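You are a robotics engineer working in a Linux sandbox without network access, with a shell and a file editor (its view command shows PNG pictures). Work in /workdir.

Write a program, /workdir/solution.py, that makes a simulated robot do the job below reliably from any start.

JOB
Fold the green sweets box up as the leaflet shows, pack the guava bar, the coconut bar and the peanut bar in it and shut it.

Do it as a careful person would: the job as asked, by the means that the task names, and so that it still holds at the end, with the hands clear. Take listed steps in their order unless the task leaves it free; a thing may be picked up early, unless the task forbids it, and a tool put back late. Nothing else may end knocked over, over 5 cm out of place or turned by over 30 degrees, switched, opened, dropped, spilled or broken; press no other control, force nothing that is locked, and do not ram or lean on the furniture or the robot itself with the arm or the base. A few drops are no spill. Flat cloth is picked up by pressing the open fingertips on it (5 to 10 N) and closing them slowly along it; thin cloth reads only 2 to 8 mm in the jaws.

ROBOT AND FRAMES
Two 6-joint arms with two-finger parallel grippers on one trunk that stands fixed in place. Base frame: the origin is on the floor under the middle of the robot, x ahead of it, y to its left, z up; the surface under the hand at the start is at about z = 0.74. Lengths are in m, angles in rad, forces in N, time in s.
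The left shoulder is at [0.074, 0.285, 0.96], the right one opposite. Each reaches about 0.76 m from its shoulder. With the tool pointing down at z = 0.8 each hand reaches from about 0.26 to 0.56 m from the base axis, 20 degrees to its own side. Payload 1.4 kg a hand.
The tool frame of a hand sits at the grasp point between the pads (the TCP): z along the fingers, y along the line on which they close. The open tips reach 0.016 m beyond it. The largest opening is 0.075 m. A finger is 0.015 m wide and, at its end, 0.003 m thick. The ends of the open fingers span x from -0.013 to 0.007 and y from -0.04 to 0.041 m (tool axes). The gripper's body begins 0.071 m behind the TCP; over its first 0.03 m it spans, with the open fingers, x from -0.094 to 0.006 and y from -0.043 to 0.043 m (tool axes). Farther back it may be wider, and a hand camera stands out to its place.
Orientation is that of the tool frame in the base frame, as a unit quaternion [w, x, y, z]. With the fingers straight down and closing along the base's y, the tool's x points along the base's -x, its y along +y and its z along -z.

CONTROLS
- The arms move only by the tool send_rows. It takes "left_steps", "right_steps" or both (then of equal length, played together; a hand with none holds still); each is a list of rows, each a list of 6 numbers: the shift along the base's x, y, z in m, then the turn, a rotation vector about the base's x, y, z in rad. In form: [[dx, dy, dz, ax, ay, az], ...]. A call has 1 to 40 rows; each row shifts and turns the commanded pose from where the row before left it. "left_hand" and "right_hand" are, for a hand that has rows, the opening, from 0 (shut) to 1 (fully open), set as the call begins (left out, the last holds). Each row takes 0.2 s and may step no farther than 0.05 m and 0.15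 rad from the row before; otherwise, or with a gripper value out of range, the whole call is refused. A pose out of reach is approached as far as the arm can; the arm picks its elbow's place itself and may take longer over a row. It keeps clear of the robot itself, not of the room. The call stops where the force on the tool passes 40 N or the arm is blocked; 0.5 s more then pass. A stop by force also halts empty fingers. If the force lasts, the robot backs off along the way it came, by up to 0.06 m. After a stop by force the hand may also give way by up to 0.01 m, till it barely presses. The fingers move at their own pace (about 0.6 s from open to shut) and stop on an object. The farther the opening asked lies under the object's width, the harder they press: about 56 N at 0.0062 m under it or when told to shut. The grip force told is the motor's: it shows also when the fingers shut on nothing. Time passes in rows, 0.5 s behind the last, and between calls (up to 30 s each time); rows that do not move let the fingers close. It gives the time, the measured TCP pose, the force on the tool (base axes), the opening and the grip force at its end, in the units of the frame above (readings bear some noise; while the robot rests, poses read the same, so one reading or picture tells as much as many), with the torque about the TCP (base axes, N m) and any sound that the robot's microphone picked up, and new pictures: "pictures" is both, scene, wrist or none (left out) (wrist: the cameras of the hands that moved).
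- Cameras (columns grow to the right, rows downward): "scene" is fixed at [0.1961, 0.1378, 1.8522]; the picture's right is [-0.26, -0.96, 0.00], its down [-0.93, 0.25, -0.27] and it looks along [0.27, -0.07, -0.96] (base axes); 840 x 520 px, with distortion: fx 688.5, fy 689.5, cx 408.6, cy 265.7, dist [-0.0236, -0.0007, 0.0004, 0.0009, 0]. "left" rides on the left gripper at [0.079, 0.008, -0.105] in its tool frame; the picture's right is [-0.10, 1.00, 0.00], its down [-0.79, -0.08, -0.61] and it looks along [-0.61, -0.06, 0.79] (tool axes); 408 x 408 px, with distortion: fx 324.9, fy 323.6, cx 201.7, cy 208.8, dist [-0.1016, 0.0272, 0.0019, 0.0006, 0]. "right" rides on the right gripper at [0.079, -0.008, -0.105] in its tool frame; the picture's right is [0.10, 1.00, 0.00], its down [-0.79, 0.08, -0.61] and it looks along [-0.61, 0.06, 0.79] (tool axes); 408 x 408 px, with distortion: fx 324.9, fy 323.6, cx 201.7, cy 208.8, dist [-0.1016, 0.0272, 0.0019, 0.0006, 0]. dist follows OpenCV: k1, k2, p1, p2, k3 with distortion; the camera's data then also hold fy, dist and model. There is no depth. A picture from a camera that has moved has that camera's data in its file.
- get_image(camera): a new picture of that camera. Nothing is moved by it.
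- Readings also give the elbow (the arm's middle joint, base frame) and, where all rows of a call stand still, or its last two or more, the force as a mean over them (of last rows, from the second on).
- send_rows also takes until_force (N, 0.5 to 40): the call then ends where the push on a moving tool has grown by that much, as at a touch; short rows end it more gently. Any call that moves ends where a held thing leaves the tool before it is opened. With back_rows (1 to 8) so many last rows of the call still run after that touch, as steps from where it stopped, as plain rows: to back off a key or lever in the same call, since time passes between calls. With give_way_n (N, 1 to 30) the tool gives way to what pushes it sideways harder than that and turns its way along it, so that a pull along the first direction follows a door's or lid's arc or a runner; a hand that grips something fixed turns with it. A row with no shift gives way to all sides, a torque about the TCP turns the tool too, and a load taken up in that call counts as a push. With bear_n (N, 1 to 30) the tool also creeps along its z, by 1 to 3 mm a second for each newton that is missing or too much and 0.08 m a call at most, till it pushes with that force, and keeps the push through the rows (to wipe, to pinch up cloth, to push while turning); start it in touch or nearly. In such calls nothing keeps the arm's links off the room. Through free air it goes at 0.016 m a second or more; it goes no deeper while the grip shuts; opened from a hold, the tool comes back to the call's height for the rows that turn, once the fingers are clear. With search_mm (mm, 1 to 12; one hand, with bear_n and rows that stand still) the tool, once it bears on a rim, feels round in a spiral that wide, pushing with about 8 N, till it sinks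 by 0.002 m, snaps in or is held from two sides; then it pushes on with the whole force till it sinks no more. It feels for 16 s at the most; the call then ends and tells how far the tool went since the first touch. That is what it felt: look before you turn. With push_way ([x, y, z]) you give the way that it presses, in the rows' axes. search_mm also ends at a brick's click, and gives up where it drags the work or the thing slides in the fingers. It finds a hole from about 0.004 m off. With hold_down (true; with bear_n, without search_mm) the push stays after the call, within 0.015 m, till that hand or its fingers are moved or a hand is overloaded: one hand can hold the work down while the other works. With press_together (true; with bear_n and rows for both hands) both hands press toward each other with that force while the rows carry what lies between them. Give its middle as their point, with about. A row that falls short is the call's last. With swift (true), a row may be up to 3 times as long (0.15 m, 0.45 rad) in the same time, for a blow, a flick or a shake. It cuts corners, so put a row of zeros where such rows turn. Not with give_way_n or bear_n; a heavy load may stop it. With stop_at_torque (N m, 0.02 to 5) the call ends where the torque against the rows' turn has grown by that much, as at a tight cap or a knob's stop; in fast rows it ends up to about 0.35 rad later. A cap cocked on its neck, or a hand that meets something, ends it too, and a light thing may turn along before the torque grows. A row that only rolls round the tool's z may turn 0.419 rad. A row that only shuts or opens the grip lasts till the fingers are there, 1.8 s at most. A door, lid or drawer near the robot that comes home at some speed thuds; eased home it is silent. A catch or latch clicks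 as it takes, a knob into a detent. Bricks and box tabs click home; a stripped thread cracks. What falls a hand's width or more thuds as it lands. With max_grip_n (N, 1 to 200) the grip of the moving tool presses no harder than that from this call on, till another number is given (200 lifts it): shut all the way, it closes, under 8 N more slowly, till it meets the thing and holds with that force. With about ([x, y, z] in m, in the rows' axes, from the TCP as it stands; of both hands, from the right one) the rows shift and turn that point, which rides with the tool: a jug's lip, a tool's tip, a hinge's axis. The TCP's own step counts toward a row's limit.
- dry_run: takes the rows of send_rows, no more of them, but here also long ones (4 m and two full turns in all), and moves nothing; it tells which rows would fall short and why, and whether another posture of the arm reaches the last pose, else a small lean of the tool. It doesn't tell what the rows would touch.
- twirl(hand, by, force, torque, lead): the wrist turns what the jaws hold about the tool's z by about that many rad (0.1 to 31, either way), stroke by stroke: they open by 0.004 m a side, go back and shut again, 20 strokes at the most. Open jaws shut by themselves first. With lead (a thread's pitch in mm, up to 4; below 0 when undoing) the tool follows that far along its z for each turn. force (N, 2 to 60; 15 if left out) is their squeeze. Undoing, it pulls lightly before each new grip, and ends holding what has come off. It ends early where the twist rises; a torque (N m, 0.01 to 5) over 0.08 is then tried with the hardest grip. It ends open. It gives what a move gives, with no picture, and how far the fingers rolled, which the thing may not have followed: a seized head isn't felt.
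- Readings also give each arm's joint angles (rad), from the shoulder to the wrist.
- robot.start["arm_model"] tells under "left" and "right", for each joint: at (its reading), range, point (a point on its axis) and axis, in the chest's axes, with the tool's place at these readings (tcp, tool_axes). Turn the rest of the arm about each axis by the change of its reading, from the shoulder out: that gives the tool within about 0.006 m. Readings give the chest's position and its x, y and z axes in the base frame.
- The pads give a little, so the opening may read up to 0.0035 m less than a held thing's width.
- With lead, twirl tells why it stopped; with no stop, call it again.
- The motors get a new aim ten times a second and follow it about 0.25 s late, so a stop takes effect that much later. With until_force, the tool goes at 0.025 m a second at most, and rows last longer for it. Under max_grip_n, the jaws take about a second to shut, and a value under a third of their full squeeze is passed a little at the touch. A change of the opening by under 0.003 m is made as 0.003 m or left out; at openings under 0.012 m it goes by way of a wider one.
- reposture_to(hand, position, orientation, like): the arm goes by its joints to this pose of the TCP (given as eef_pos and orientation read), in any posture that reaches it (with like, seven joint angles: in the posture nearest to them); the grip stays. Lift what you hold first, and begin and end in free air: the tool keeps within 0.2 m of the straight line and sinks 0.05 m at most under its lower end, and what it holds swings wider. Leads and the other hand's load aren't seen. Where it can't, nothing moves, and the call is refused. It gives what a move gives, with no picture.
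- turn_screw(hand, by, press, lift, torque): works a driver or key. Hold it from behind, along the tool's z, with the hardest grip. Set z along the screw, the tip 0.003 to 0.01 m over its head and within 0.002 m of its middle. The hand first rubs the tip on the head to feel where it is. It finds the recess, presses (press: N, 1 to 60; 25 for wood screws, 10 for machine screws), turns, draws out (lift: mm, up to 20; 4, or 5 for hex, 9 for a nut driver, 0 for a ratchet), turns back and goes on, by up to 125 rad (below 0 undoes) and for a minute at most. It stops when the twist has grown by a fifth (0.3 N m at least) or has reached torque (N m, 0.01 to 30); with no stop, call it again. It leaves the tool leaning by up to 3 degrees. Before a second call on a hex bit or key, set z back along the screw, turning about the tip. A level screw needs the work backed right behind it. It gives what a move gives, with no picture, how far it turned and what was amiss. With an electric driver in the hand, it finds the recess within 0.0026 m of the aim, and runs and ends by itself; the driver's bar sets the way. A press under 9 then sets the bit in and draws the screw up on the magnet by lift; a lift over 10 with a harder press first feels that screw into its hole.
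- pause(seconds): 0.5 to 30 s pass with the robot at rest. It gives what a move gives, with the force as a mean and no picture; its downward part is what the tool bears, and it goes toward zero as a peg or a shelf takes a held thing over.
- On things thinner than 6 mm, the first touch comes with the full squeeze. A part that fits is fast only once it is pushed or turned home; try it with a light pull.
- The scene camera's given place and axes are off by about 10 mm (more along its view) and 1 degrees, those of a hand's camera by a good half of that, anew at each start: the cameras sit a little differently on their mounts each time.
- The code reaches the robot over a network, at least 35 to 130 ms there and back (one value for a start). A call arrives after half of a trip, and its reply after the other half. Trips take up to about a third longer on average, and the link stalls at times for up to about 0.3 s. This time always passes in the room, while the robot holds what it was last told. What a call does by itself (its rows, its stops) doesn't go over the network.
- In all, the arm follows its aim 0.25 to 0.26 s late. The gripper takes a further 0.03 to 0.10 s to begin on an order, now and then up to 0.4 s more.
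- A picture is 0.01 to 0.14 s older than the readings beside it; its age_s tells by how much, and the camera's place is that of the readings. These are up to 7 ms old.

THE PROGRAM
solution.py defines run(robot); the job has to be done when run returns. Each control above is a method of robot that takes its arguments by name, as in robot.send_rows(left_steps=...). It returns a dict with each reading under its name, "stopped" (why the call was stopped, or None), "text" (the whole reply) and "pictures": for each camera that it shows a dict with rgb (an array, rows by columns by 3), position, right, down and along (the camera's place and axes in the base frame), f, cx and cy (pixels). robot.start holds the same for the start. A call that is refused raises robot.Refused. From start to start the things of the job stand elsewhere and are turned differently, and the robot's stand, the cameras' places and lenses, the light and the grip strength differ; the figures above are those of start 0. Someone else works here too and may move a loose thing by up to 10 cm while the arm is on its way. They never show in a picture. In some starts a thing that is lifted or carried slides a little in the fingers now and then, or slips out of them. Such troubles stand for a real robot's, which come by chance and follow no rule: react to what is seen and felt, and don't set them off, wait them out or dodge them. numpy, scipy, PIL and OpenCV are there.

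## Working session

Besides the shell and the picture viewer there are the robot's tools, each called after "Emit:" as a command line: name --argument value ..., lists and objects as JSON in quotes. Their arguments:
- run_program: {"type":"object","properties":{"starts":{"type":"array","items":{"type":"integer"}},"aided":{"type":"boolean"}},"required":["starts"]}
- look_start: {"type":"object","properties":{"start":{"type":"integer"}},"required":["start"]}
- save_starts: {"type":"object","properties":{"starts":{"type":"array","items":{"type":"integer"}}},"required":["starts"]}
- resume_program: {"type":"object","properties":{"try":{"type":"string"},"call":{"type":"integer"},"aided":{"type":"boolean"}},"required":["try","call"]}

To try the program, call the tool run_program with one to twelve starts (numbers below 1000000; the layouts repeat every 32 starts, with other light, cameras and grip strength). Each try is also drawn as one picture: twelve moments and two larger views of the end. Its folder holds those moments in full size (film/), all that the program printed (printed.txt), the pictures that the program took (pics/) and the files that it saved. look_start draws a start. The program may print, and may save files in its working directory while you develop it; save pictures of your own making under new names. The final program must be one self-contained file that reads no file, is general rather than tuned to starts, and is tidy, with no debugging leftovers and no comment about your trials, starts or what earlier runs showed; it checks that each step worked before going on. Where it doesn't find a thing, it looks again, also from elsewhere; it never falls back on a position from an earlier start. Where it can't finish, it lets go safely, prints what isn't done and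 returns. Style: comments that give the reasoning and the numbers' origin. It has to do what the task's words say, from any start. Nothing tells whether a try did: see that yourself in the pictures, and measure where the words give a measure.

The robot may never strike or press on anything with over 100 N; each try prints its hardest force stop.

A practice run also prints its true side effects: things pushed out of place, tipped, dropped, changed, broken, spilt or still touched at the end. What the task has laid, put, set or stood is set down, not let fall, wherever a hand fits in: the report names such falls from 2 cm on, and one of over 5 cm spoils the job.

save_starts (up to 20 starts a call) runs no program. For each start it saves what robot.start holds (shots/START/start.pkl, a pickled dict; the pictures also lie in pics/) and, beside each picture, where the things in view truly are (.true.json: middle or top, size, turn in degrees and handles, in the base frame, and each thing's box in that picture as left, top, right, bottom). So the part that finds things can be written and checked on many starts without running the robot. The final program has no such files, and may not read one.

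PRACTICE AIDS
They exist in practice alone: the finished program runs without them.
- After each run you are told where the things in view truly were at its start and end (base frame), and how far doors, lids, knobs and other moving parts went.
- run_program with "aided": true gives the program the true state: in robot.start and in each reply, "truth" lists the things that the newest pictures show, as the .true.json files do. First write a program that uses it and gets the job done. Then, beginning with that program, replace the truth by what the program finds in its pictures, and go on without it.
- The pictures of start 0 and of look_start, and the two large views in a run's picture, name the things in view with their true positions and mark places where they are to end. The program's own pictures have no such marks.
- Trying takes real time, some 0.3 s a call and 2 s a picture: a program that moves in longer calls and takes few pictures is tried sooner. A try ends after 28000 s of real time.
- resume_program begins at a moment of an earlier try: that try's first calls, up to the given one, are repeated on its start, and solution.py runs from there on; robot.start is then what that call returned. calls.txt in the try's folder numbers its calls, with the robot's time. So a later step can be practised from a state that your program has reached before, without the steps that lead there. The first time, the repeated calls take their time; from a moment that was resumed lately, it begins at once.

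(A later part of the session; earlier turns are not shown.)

View /workdir/v/m2.png

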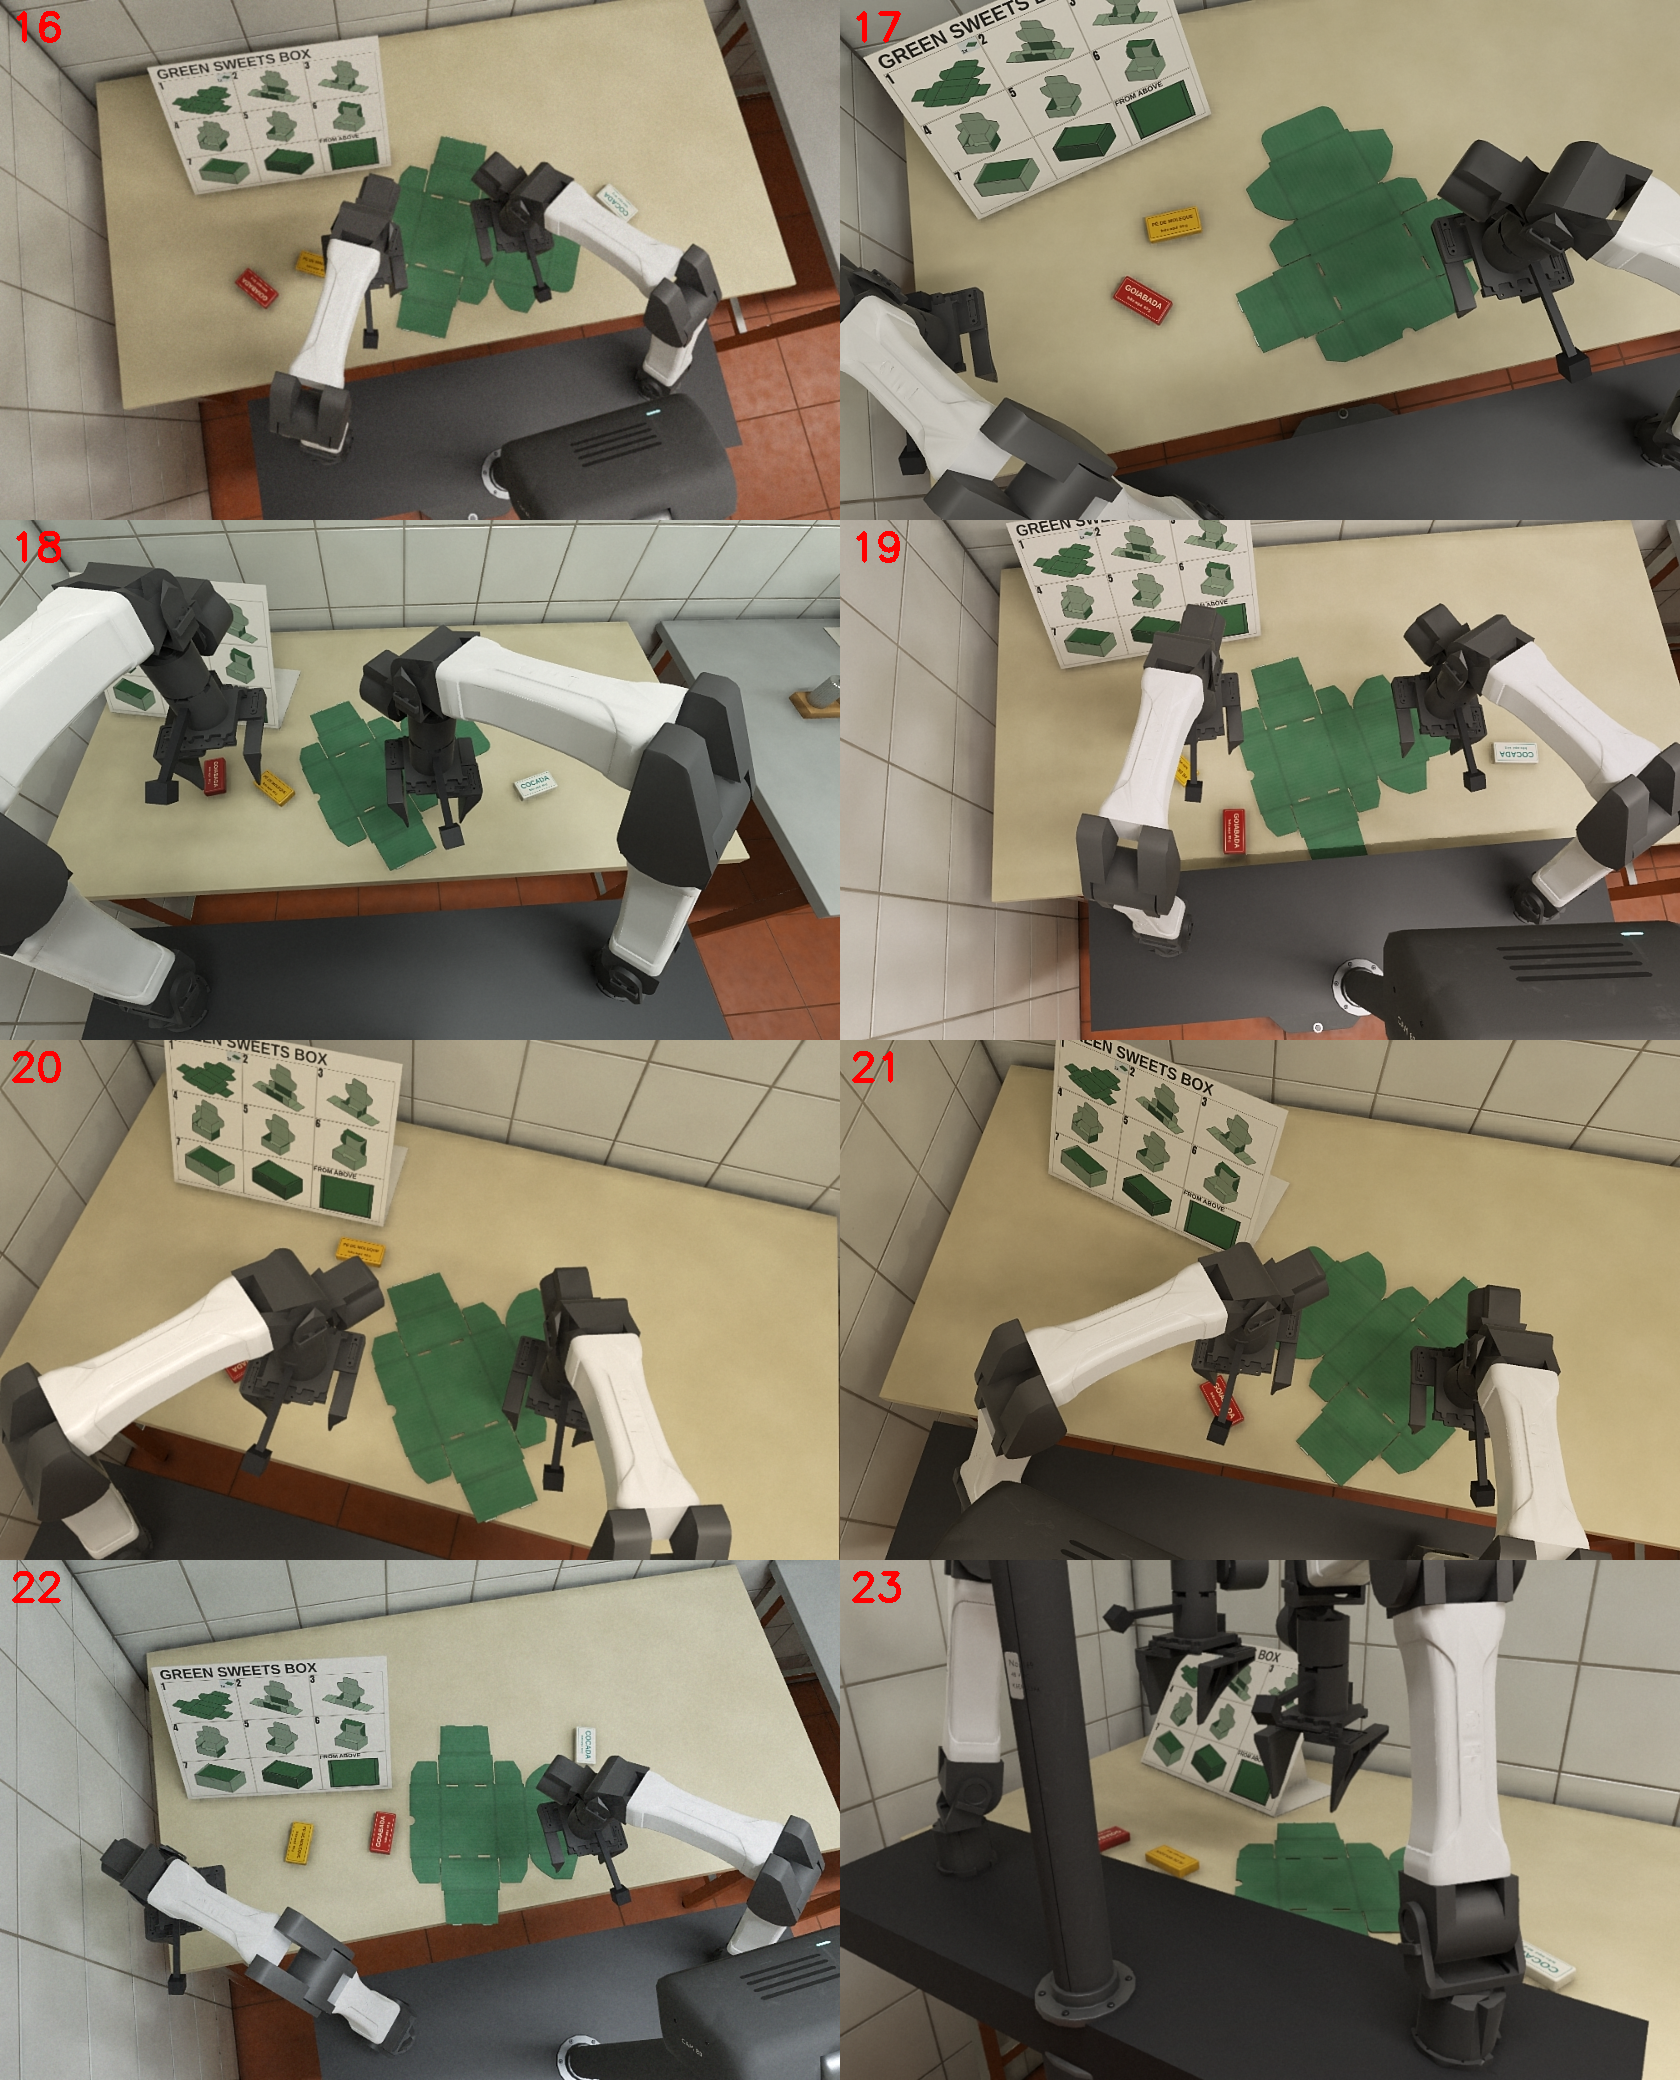

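View /workdir/v/m3.png

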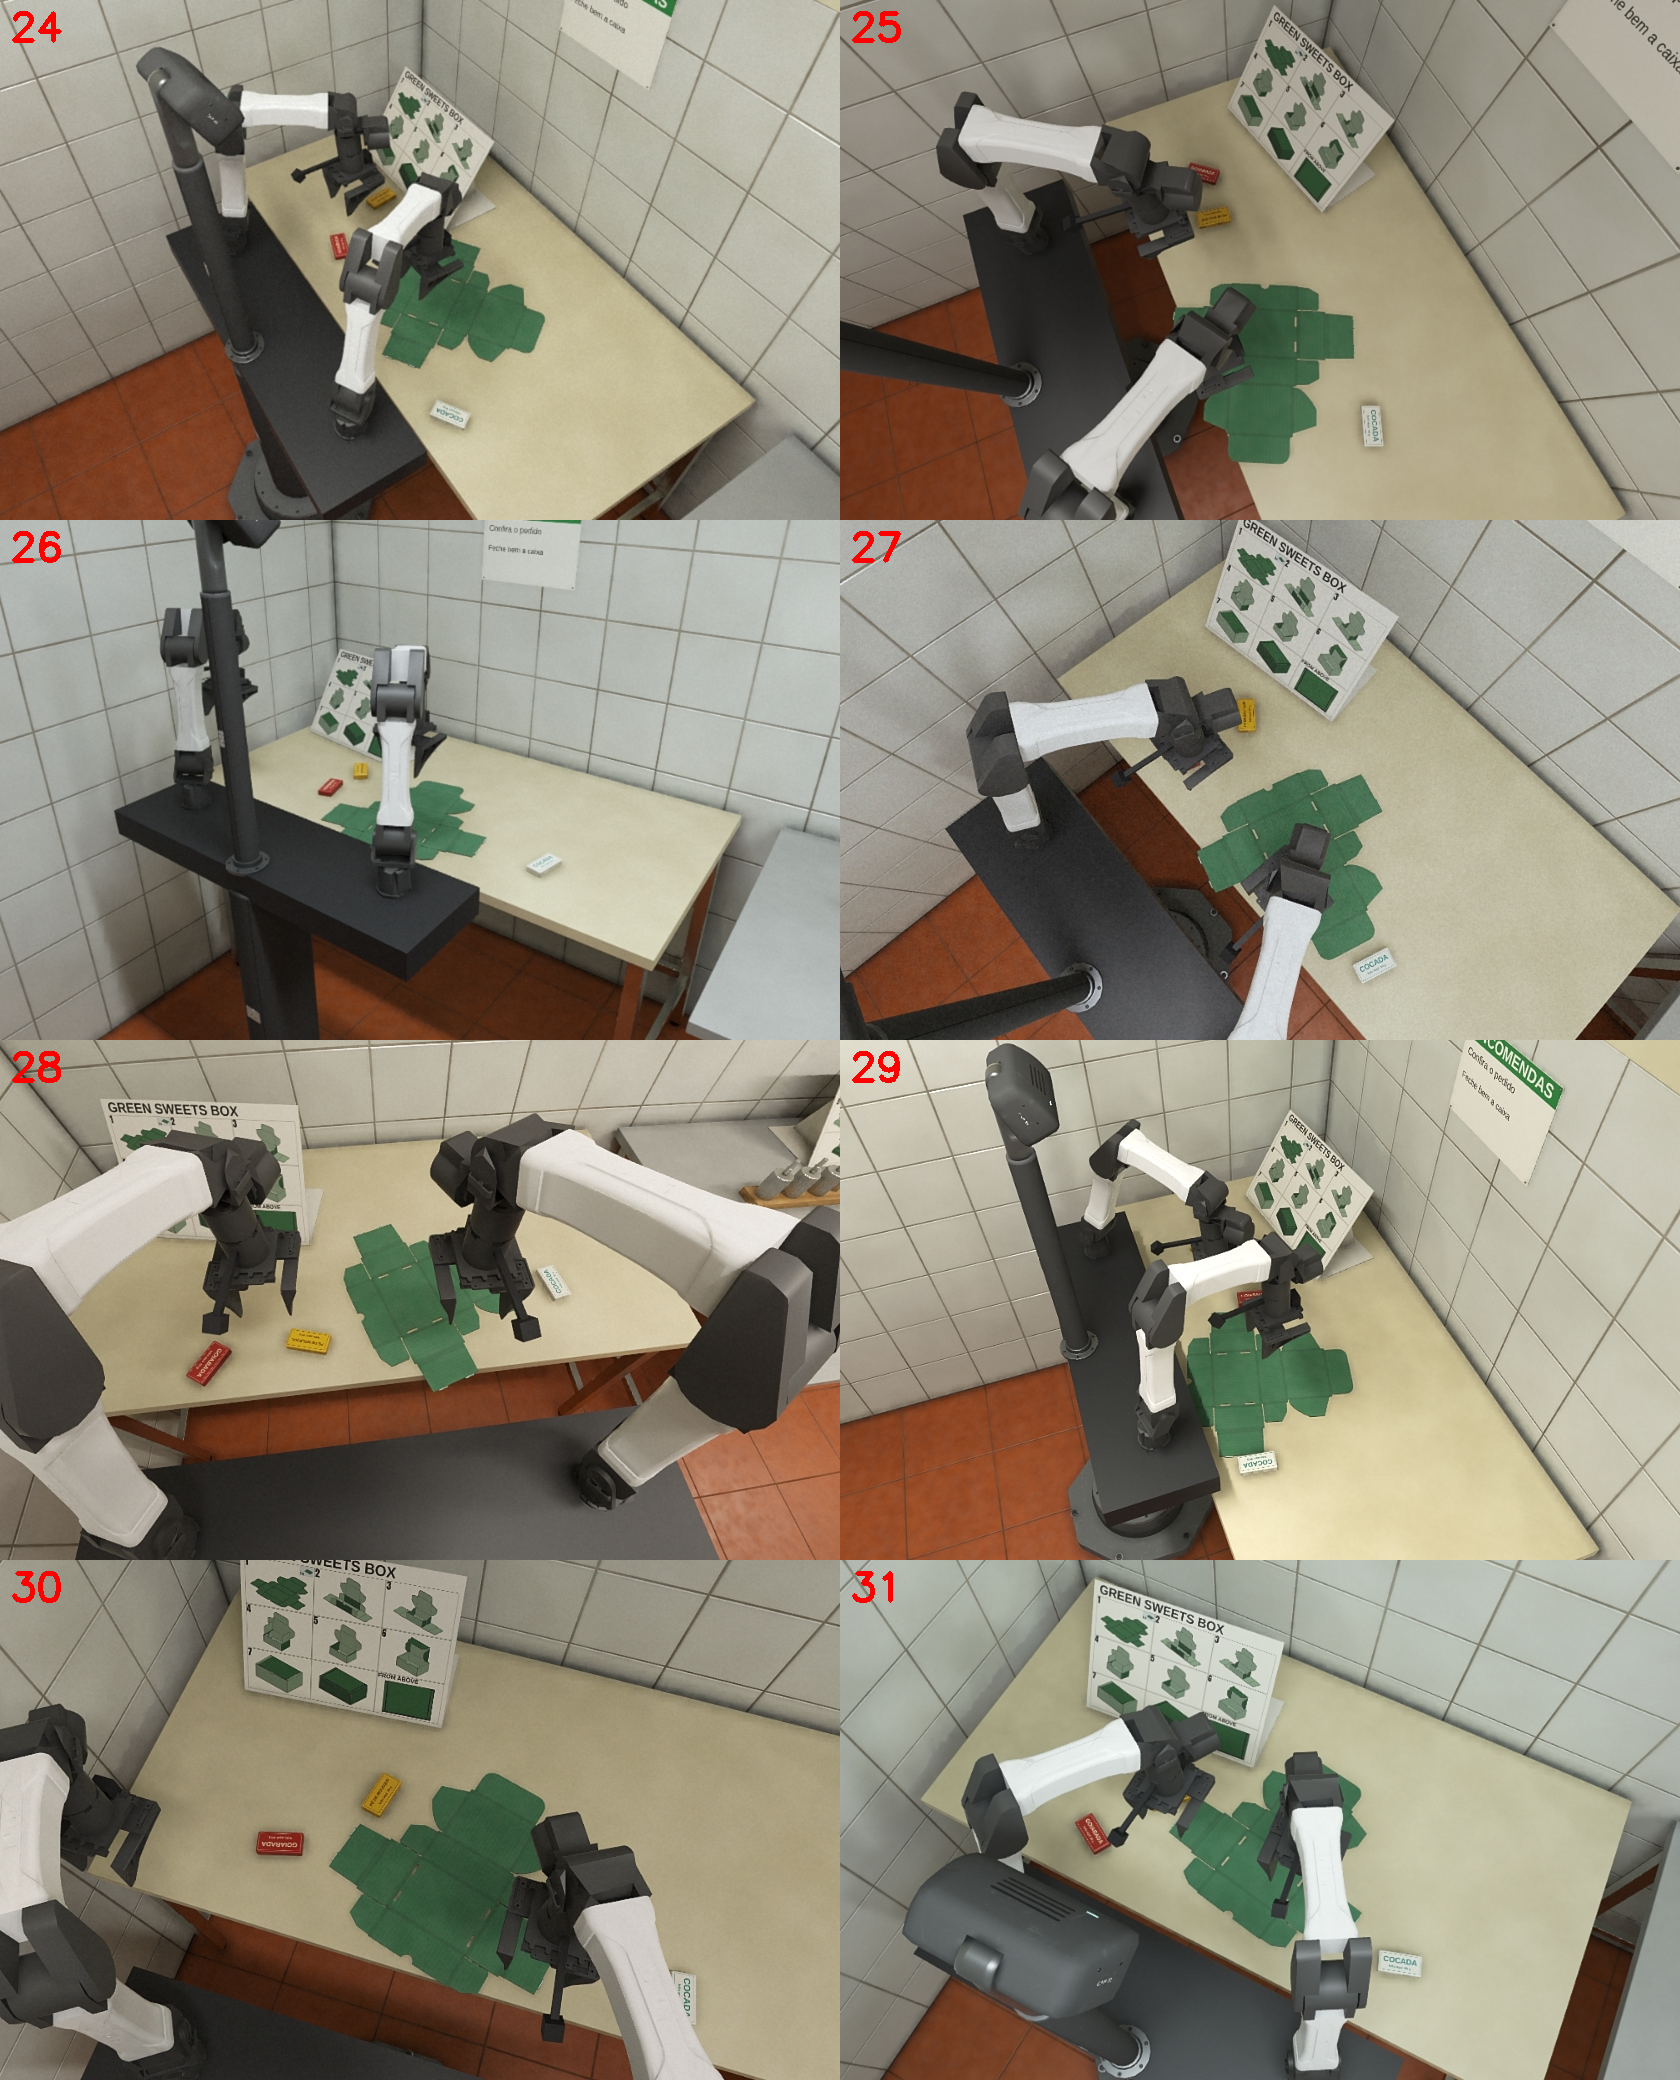

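```bash
cd /workdir; which gcc cc g++ clang; mkdir -p dev; cat > dev/base.py <<'E'
import numpy as np, cv2, pickle, time
from scipy.spatial.transform import Rotation as Rot
np.set_printoptions(suppress=True, precision=4, linewidth=200)
def rv(v): return Rot.from_rotvec(np.asarray(v,float)).as_matrix()
def logR(R): return Rot.from_matrix(R).as_rotvec()
def quat(q): return Rot.from_quat([q[1],q[2],q[3],q[0]]).as_matrix()
DOWN=np.diag([-1.,1,-1])
def Rz(a): return rv([0,0,np.radians(a)])
def Ry(a): return rv([0,np.radians(a),0])
def Rx(a): return rv([np.radians(a),0,0])
E
cat > dev/e1.py <<'E'
LOG=[]
def run(robot):
    st={'r':robot.start}
    def pose(h,r=None):
        r=r or st['r']; return np.array(r[h+'_eef_pos']),quat(r[h+'_orientation'])
    cmd={h:pose(h) for h in ('left','right')}
    def go(pics=None,still=0,**k):
        n=1
        T={h:k.pop(h) for h in ('left','right') if h in k}
        for h,(p,R) in T.items():
            n=max(n,int(np.ceil(np.linalg.norm(p-cmd[h][0])/0.03)),int(np.ceil(np.linalg.norm(logR(R@cmd[h][1].T))/0.12)))
        for h,(p,R) in T.items():
            k[h+'_steps']=[list(np.r_[(p-cmd[h][0])/n,logR(R@cmd[h][1].T)/n])]*n+[[0]*6]*still
            cmd[h]=(np.array(p),R)
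        if pics: k['pictures']=pics
        t=time.time()
        r=robot.send_rows(**k); st['r']=r; LOG.append(r)
        for h in T:
            p,R=pose(h); print(h,'n',n,'t',r['t'],'err',(p-cmd[h][0])*1000,np.degrees(logR(R@cmd[h][1].T)),r[h+'_ft_force'],r['stopped'],round(time.time()-t,2))
        return r
    A=np.array
    r=go(left=(A([.33,.3,1.0]),DOWN),right=(A([.33,-.3,1.0]),DOWN),pics='both')
    print(r['text']); print(r.keys()); print(r['truth'])
    for i in range(3): go(right=cmd['right'])
    for i in range(4): go(right=(cmd['right'][0]+[0.002,0,0],DOWN))
    for i in range(4): go(right=(cmd['right'][0]+[0,0.002,0],DOWN))
    for i in range(4): go(right=(cmd['right'][0]+[0,0,0.002],DOWN))
    go(right=(A([.33,-.05,.95]),DOWN),pics='wrist')
    go(right=(A([.33,-.05,.85]),DOWN),pics='wrist')
    go(right=(A([.4,-.15,.85]),DOWN),pics='wrist',right_hand=0,still=3)
    go(right=(A([.4,-.15,.9]),Rz(90)@DOWN),pics='wrist')
    go(right=(A([.4,-.1,.9]),Rz(90)@Ry(-40)@DOWN),left=(A([.4,.1,.9]),DOWN),pics='both')
    go(right=(A([.36,-.06,.9]),Rz(90)@Ry(-40)@DOWN),left=(A([.33,.1,.88]),DOWN),left_hand=0,right_hand=1,pics='both')
    go(right=(A([.36,-.06,.9]),Rz(90)@Ry(-40)@DOWN),left=(A([.38,.1,.88]),Rz(-90)@DOWN),pics='both')
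    print(robot.dry_run(right_steps=[[0.5,0,0,0,0,0]])['text'])
    pickle.dump(LOG,open('log.pkl','wb'))
E
cat dev/base.py dev/e1.py > solution.py
```

```text
which: no gcc in (/usr/local/sbin:/usr/local/bin:/usr/sbin:/usr/bin:/sbin:/bin)
which: no cc in (/usr/local/sbin:/usr/local/bin:/usr/sbin:/usr/bin:/sbin:/bin)
which: no g++ in (/usr/local/sbin:/usr/local/bin:/usr/sbin:/usr/bin:/sbin:/bin)
which: no clang in (/usr/local/sbin:/usr/local/bin:/usr/sbin:/usr/bin:/sbin:/bin)
```

Emit:
run_program --starts '[17]' --aided true

```text
start 17: the program ran to its end; ended at 32 s after 24 calls; force stops 0; side effects: none; picture: runs/003_start17/film.png
truly, at the start (base frame, m): green sweets box middle [0.395, -0.019, 0.741], turned -77.0 degrees; guava bar middle [0.415, 0.344, 0.748], turned -132.0 degrees; green sweets box inside top [0.399, -0.018, 0.743], turned -77.0 degrees; coconut bar middle [0.385, -0.31, 0.748], turned 76.0 degrees; peanut bar middle [0.527, 0.275, 0.748], turned -89.0 degrees; green sweets box front wall middle [0.31, -0.039, 0.741], turned to 0.0 degrees (shut 90.0, open 0.0); green sweets box right front ear middle [0.335, -0.141, 0.741], turned to -0.0 degrees (shut 90.0, open 0.0); green sweets box left front ear middle [0.287, 0.063, 0.741], turned to -0.0 degrees (shut 90.0, open 0.0); green sweets box right outer wall middle [0.421, -0.131, 0.741], turned to -0.0 degrees (shut 90.0, open 0.0); green sweets box right wall top middle [0.429, -0.165, 0.741], turned to 0.0 degrees (shut 90.0, open 0.0); green sweets box left outer wall middle [0.369, 0.093, 0.741], turned to -0.0 degrees (shut 90.0, open 0.0); green sweets box right inner wall middle [0.437, -0.199, 0.741], turned to 0.0 degrees (shut 90.0, open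 0.0); green sweets box left wall top middle [0.361, 0.127, 0.741], turned to 0.0 degrees (shut 90.0, open 0.0); green sweets box back wall middle [0.481, 0.001, 0.741], turned to -0.0 degrees (shut 90.0, open 0.0); green sweets box right back ear middle [0.503, -0.102, 0.741], turned to 0.0 degrees (shut 90.0, open 0.0); green sweets box left inner wall middle [0.354, 0.16, 0.741], turned to 0.0 degrees (shut 90.0, open 0.0)
truly, at the end (base frame, m): green sweets box middle [0.395, -0.019, 0.741], turned -77.0 degrees; guava bar middle [0.415, 0.344, 0.748], turned -132.0 degrees; green sweets box inside top [0.399, -0.018, 0.743], turned -77.0 degrees; coconut bar middle [0.385, -0.31, 0.748], turned 76.0 degrees; peanut bar middle [0.527, 0.275, 0.748], turned -89.0 degrees; green sweets box left outer wall middle [0.369, 0.093, 0.741], turned to -0.0 degrees (shut 90.0, open 0.0); green sweets box left wall top middle [0.361, 0.127, 0.741], turned to 0.0 degrees (shut 90.0, open 0.0); green sweets box left inner wall middle [0.354, 0.16, 0.741], turned to 0.0 degrees (shut 90.0, open 0.0); green sweets box left back ear middle [0.456, 0.103, 0.741], turned to 0.0 degrees (shut 90.0, open 0.0); green sweets box front wall middle [0.31, -0.039, 0.741], turned to 0.0 degrees (shut 90.0, open 0.0); green sweets box left front ear middle [0.287, 0.063, 0.741], turned to -0.0 degrees (shut 90.0, open 0.0); green sweets box right front ear middle [0.335, -0.141, 0.741], turned to -0.0 degrees (shut 90.0, open 0.0); green sweets box right outer wall middle [0.421, -0.131, 0.741], turned to -0.0 degrees (shut 90.0, open 0.0); green sweets box back wall middle [0.481, 0.001, 0.741], turned to -0.0 degrees (shut 90.0, open 0.0); green sweets box right wall top middle [0.429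, -0.165, 0.741], turned to 0.0 degrees (shut 90.0, open 0.0); green sweets box left lid wing middle [0.544, 0.113, 0.741], turned to 0.0 degrees (shut 90.0, open 0.0)
truly, parts that move: green sweets box front wall turns from 90 (shut) to 0 (open) degrees: 0 at the start, 0 to 0 on the way, 0 at the end; green sweets box right front ear turns from 90 (shut) to 0 (open) degrees: -0 at the start, -0 to -0 on the way, -0 at the end; green sweets box left front ear turns from 90 (shut) to 0 (open) degrees: -0 at the start, -0 to -0 on the way, -0 at the end; green sweets box right outer wall turns from 90 (shut) to 0 (open) degrees: -0 at the start, -0 to -0 on the way, -0 at the end; green sweets box right wall top turns from 90 (shut) to 0 (open) degrees: 0 at the start, 0 to 0 on the way, 0 at the end; green sweets box left outer wall turns from 90 (shut) to 0 (open) degrees: -0 at the start, -0 to -0 on the way, -0 at the end; green sweets box right inner wall turns from 90 (shut) to 0 (open) degrees: 0 at the start, 0 to 0 on the way, 0 at the end; green sweets box left wall top turns from 90 (shut) to 0 (open) degrees: 0 at the start, 0 to 0 on the way, 0 at the end
 [0.5, -0.077, 0.741], 'now': 0.0, 'shut_open': [90.0, 0.0]}]
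right n 1 t 3.4 err [-3.7 -0.4  1.3] [-0.2292  0.4584 -0.2292] [-1.1, 0.2, -0.4] None 1.29
right n 1 t 4.2 err [-3.6 -0.4  1.3] [-0.2292  0.4584 -0.2292] [-1.0, 0.4, 0.1] None 1.14
right n 1 t 5.0 err [-3.6 -0.4  1.3] [-0.2292  0.4584 -0.2292] [-0.7, 0.4, 0.7] None 0.96
right n 1 t 5.8 err [-3.5 -0.4  0.6] [-0.2292  0.4584 -0.2292] [-2.3, 0.8, -2.7] None 1.1
right n 1 t 6.7 err [-3.9 -0.5  0.8] [-0.2292  0.3438 -0.2292] [-1.5, 0.3, -0.8] None 1.23
right n 1 t 7.5 err [-3.6 -0.9  0.1] [-0.2292  0.3438 -0.1146] [-1.9, -0.2, -0.6] None 1.17
right n 1 t 8.3 err [-3.  -0.9  0.5] [-0.2292  0.2292 -0.1146] [-3.8, 0.2, -1.8] None 1.16
right n 1 t 9.1 err [-1.9 -1.5  0.6] [-0.3438  0.1146  0.    ] [-1.3, 0.1, -0.6] None 1.58
right n 1 t 9.9 err [-2.1 -1.3  0.5] [-0.2292  0.2292  0.1146] [-2.3, -0.5, -1.3] None 1.11
right n 1 t 10.8 err [-2.  -2.3  0.6] [-0.2292  0.1146  0.    ] [-2.1, -1.1, 0.1] None 1.25
right n 1 t 11.6 err [-1.9 -2.3  0.5] [-0.2292  0.2292  0.1146] [-2.7, 0.2, 0.1] None 1.18
right n 1 t 12.4 err [-1.2 -2.1 -0.5] [-0.2292  0.      0.1146] [-2.2, -1.4, -1.3] None 1.19
right n 1 t 13.2 err [-0.8 -1.9 -0.7] [-0.2292 -0.2292  0.1146] [-2.0, -0.5, -1.5] None 0.98
right n 1 t 14.0 err [-0.3 -2.1 -0.7] [-0.2292 -0.2292  0.1146] [-2.1, -0.9, -0.4] None 0.96
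right n 1 t 14.8 err [-0.2 -1.7 -0.5] [-0.2292 -0.1146  0.1146] [-1.5, 0.1, -1.3] None 1.52
right n 9 t 17.3 err [-1.4 -2.9  2.7] [0.3438 0.1146 0.3438] [-4.4, -3.0, -1.3] None 4.05
right n 4 t 18.7 err [1.8 1.4 6.7] [ 0.9167 -0.3438  0.3438] [1.2, -0.6, 0.4] None 2.66
right n 5 t 20.9 err [-1.2 -0.1  2.8] [ 0.2292 -0.573  -0.3438] [-1.8, -2.0, 0.1] None 3.47
right n 14 t 24.4 err [ 2.4 -1.  -4.7] [-0.081   0.4049 -0.5669] [3.0, 1.8, -0.8] None 5.2
left n 8 t 26.6 err [-2.1  1.2  2.3] [-0.3438  0.3438 -0.2292] [-3.3, 1.8, -1.1] None 4.58
right n 8 t 26.6 err [ 0.3  0.  -3.7] [-0.7469  0.6439 -0.1106] [2.0, 0.4, 0.2] None 4.58
left n 3 t 27.9 err [ 0.8 -0.5 -2.3] [ 0.      1.0313 -0.2292] [3.6, -2.1, -1.2] None 3.45
right n 3 t 27.9 err [ 1.2 -0.1 -2.2] [0.2016 0.4014 0.3186] [3.4, 0.1, 0.3] None 3.45
left n 14 t 31.4 err [ 1.4 -0.6  0.4] [-0.4052 -0.081   0.4862] [-0.2, 0.6, 0.4] None 6.6
right n 14 t 31.4 err [ 0.8  0.  -2.3] [0.2016 0.5537 0.374 ] [2.2, 0.4, 0.2] None 6.6
right hand would fall short: row 1 (row 1: the arm can't take that pose from this posture; short by 0.3 m and 0.0 rad; no clear posture reaches the last pose from here)
```

```bash
cd /workdir; ls runs/003_start17 runs/003_start17/*/; head -c 2500 runs/003_start17/printed.txt; cat runs/003_start17/calls.txt | head -5 | cut -c1-300; cat > dev/mont.py <<'E'
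import sys,cv2,numpy as np,os
def mont(files,out,cols=4,w=408):
    ims=[]
    for f in files:
        im=cv2.imread(f); s=w/im.shape[1]; im=cv2.resize(im,None,fx=s,fy=s,interpolation=cv2.INTER_AREA if s<1 else cv2.INTER_CUBIC)
        cv2.putText(im,os.path.basename(f)[:-4],(4,14),0,.45,(0,0,255),1); ims.append(im)
    rows=[]
    for i in range(0,len(ims),cols):
        r=ims[i:i+cols]; h=max(a.shape[0] for a in r)
        r=[cv2.copyMakeBorder(a,0,h-a.shape[0],0,w-a.shape[1],0) for a in r]+[np.zeros((h,w,3),np.uint8)]*(cols-len(r))
        rows.append(np.hstack(r))
    cv2.imwrite(out,np.vstack(rows))
if __name__=='__main__': mont(sys.argv[3:],'/workdir/v/m.png',int(sys.argv[1]),int(sys.argv[2]))
E
python3 dev/mont.py 4 408 runs/003_start17/pics/*{left,right}.png
```

```text
runs/003_start17:
calls.txt
film
film.png
log.pkl
pics
printed.txt
solution.py

runs/003_start17/film/:
00_0s.png
01_2s.png
02_2s.png
03_8s.png
04_14s.png
05_21s.png
06_21s.png
07_27s.png
08_28s.png
09_31s.png
10_31s.png
11_32s.png

runs/003_start17/pics/:
000_left.json
000_left.png
000_right.json
000_right.png
000_scene.json
000_scene.png
001_left.json
001_left.png
001_right.json
001_right.png
001_scene.json
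001_scene.png
019_right.json
019_right.png
020_right.json
020_right.png
021_right.json
021_right.png
023_right.json
023_right.png
024_left.json
024_left.png
024_right.json
024_right.png
024_scene.json
024_scene.png
025_left.json
025_left.png
025_right.json
025_right.png
025_scene.json
025_scene.png
026_left.json
026_left.png
026_right.json
026_right.png
026_scene.json
026_scene.png
left n 9 t 2.5 err [ 0.1  1.  -5.8] [-0.1146  0.4584 -0.3438] [-1.1, -0.7, -0.9] None 5.01
right n 9 t 2.5 err [-3.7 -0.4  1.3] [-0.2292  0.4584 -0.2292] [-0.2, -0.1, -0.3] None 5.01
t: 2.5
left_eef_pos: [0.3301, 0.301, 0.9942]
left_orientation: [-0.004, 0.003, 1.0, -0.001]
left_ft_force: [-1.1, -0.7, -0.9]
left_moment: [-0.04, -0.01, -0.05]
left_gripper_width: 0.0749
left_grip_force: 0.1
left_joint angles: [-0.003, 0.169, 0.0, 1.587, 1.393, 1.569, -0.009]
left_elbow: [0.1239, 0.3001, 1.22]
right_eef_pos: [0.3263, -0.3004, 1.0013]
right_orientation: [-0.004, 0.002, 1.0, -0.002]
right_ft_force: [-0.2, -0.1, -0.3]
right_moment: [-0.01, 0.02, -0.02]
right_gripper_width: 0.0749
right_grip_force: 0.1
right_joint angles: [0.0, 0.157, 0.0, 1.574, 1.421, 1.573, 0.003]
right_elbow: [0.1209, -0.3, 1.221]
left joints allow a turn about the tool's z of: [2.094, -2.094]
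right joints allow a turn about the tool's z of: [2.094, -2.094]
chest position: [0.0, -0.0001, 0.96]
chest axes: [[1.0, 0.0, 0.0], [0.0, 1.0, 0.0], [0.0, 0.0, 1.0]]
dict_keys(['stopped', 'text', 't', 'left_eef_pos', 'left_orientation', 'left_ft_force', 'left_moment', 'left_gripper_width', 'left_grip_force', 'left_joint angles', 'left_elbow', 'right_eef_pos', 'right_orientation', 'right_ft_force', 'right_moment', 'right_gripper_width', 'right_grip_force', 'right_joint angles', 'right_elbow', "left joints allow a turn about the tool's z of", "right joints allow a turn about the tool's z of", 'chest position', 'chest axes', 'truth', 'pictures'])
[{'name': 'green sweets box', 'centre': [0.395, -0.019, 0.741], 'size': [0.166, 0.113, 0.003], 'yaw': -77.0, 'tilt': 0, 'foot_top_z': [0.74, 0.743]}, {'name': 'guava bar', 'centre': [0.415, 0.344, 0.748], 'size': [0.085, 0.042, 0.017], 'yaw': -132.0, 'tilt': 0, 'foot_top_z': [0.74, 0.757]}, {'name': 'green sweets box inside', 'top': [0.399, -0.018, 0.743], 'size': [0.122, 0.086], 'yaw': -77.0}, {'name': 'coconut bar', 'centre': [0.385, -0.31, 0.748], 'size': [0.085, 0.042, 0.017], 'yaw': 76.0, 'tilt': 0, 'foot_top_z': [0.74, 0.757]}, {'name': 'peanut bar', 'centre': [0.527, 0.275, 0.748], 'size': [0.085, 0.042, 0.017], 'yaw': -89.0, 'tilt': 0, 'foot_top_z': [0.74, 0.757]}, {'name': 'green sweets box left inner wall', 'centre': [0.354, 0.16, 0.741], 'handles': [[0.348, 0.183, 0.741]], 'moves': 'turns', 'axis': [0.97, 0.23, 0.0], 'pivot': [0.361, 0.13, 0.741], 'now': 0.0, 'shut_open': [90.0, 0.0]}, {'name': 'green sweets box right inner wall', 'centre': [0.437, -0.11 2.5 s send_rows
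2 3.4 s send_rows
3 4.2 s send_rows
4 5.0 s send_rows
5 5.8 s send_rows
```

View /workdir/v/m.png

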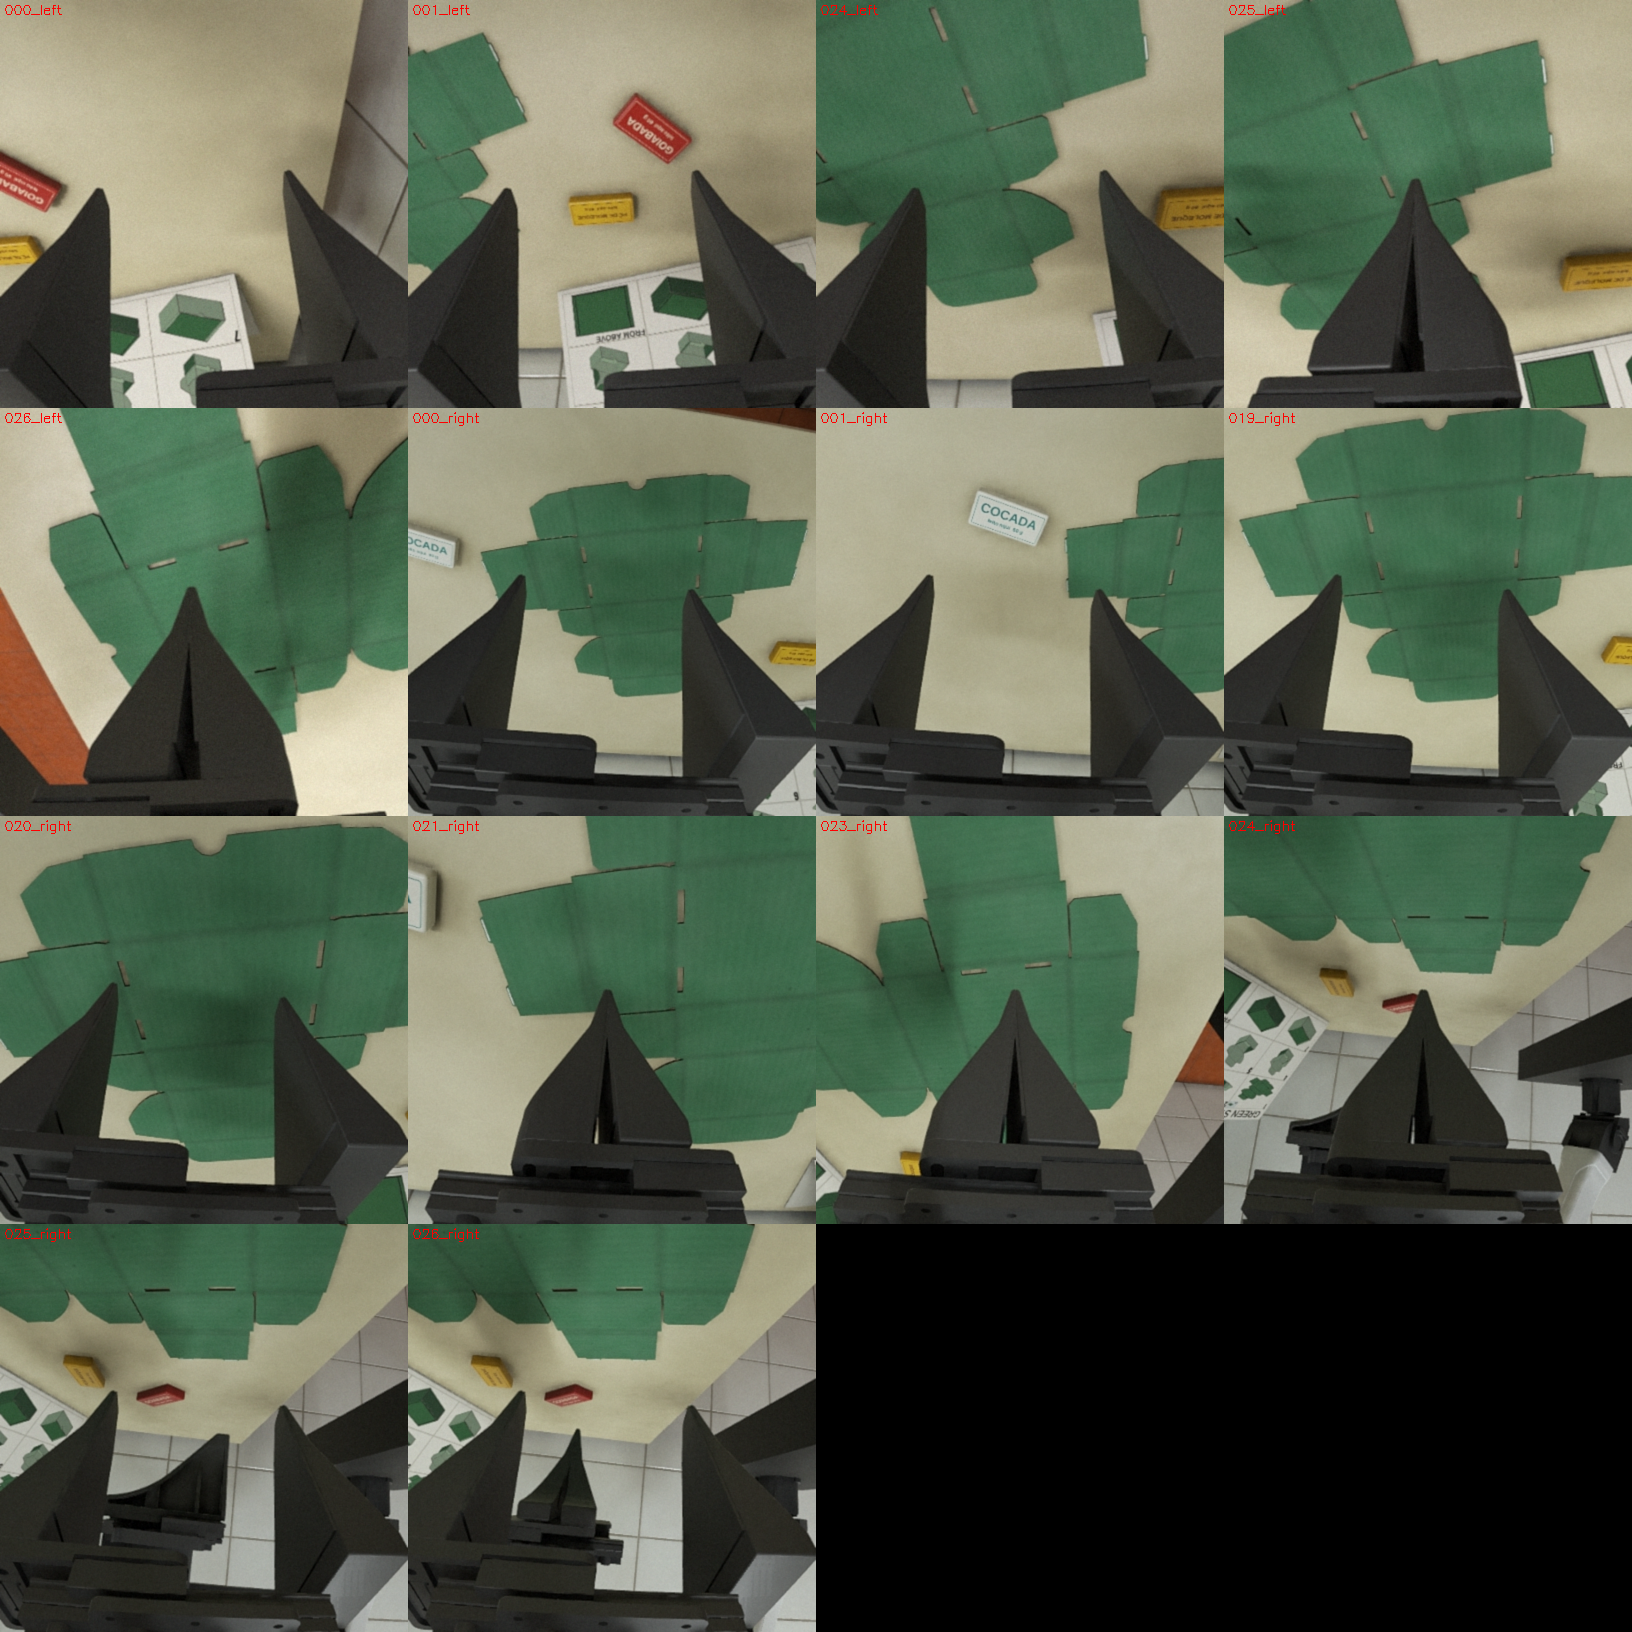

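```bash
cd /workdir; python3 -c "
import cv2,numpy as np,glob
for f in sorted(glob.glob('runs/003_start17/film/*'))[:1]+['runs/003_start17/film.png']: print(f,cv2.imread(f).shape)
def g(im,gm=0.5): return (255*(im/255.)**gm).astype(np.uint8)
a=cv2.imread('shots/23/pics/000_scene.png')[0:270,250:570]
b=cv2.imread('runs/003_start17/pics/025_right.png')[195:345,90:250]
c=cv2.imread('runs/003_start17/pics/026_right.png')[195:345,85:245]
a=cv2.resize(g(a),None,fx=3.4,fy=3.4,interpolation=cv2.INTER_CUBIC)
b=cv2.resize(g(b,.45),(490,459),interpolation=cv2.INTER_CUBIC);c=cv2.resize(g(c,.45),(490,459),interpolation=cv2.INTER_CUBIC)
cv2.imwrite('v/a.png',np.hstack([a,np.vstack([b,c])]))
"
```

```text
runs/003_start17/film/00_0s.png (400, 640, 3)
runs/003_start17/film.png (1000, 1280, 3)
```

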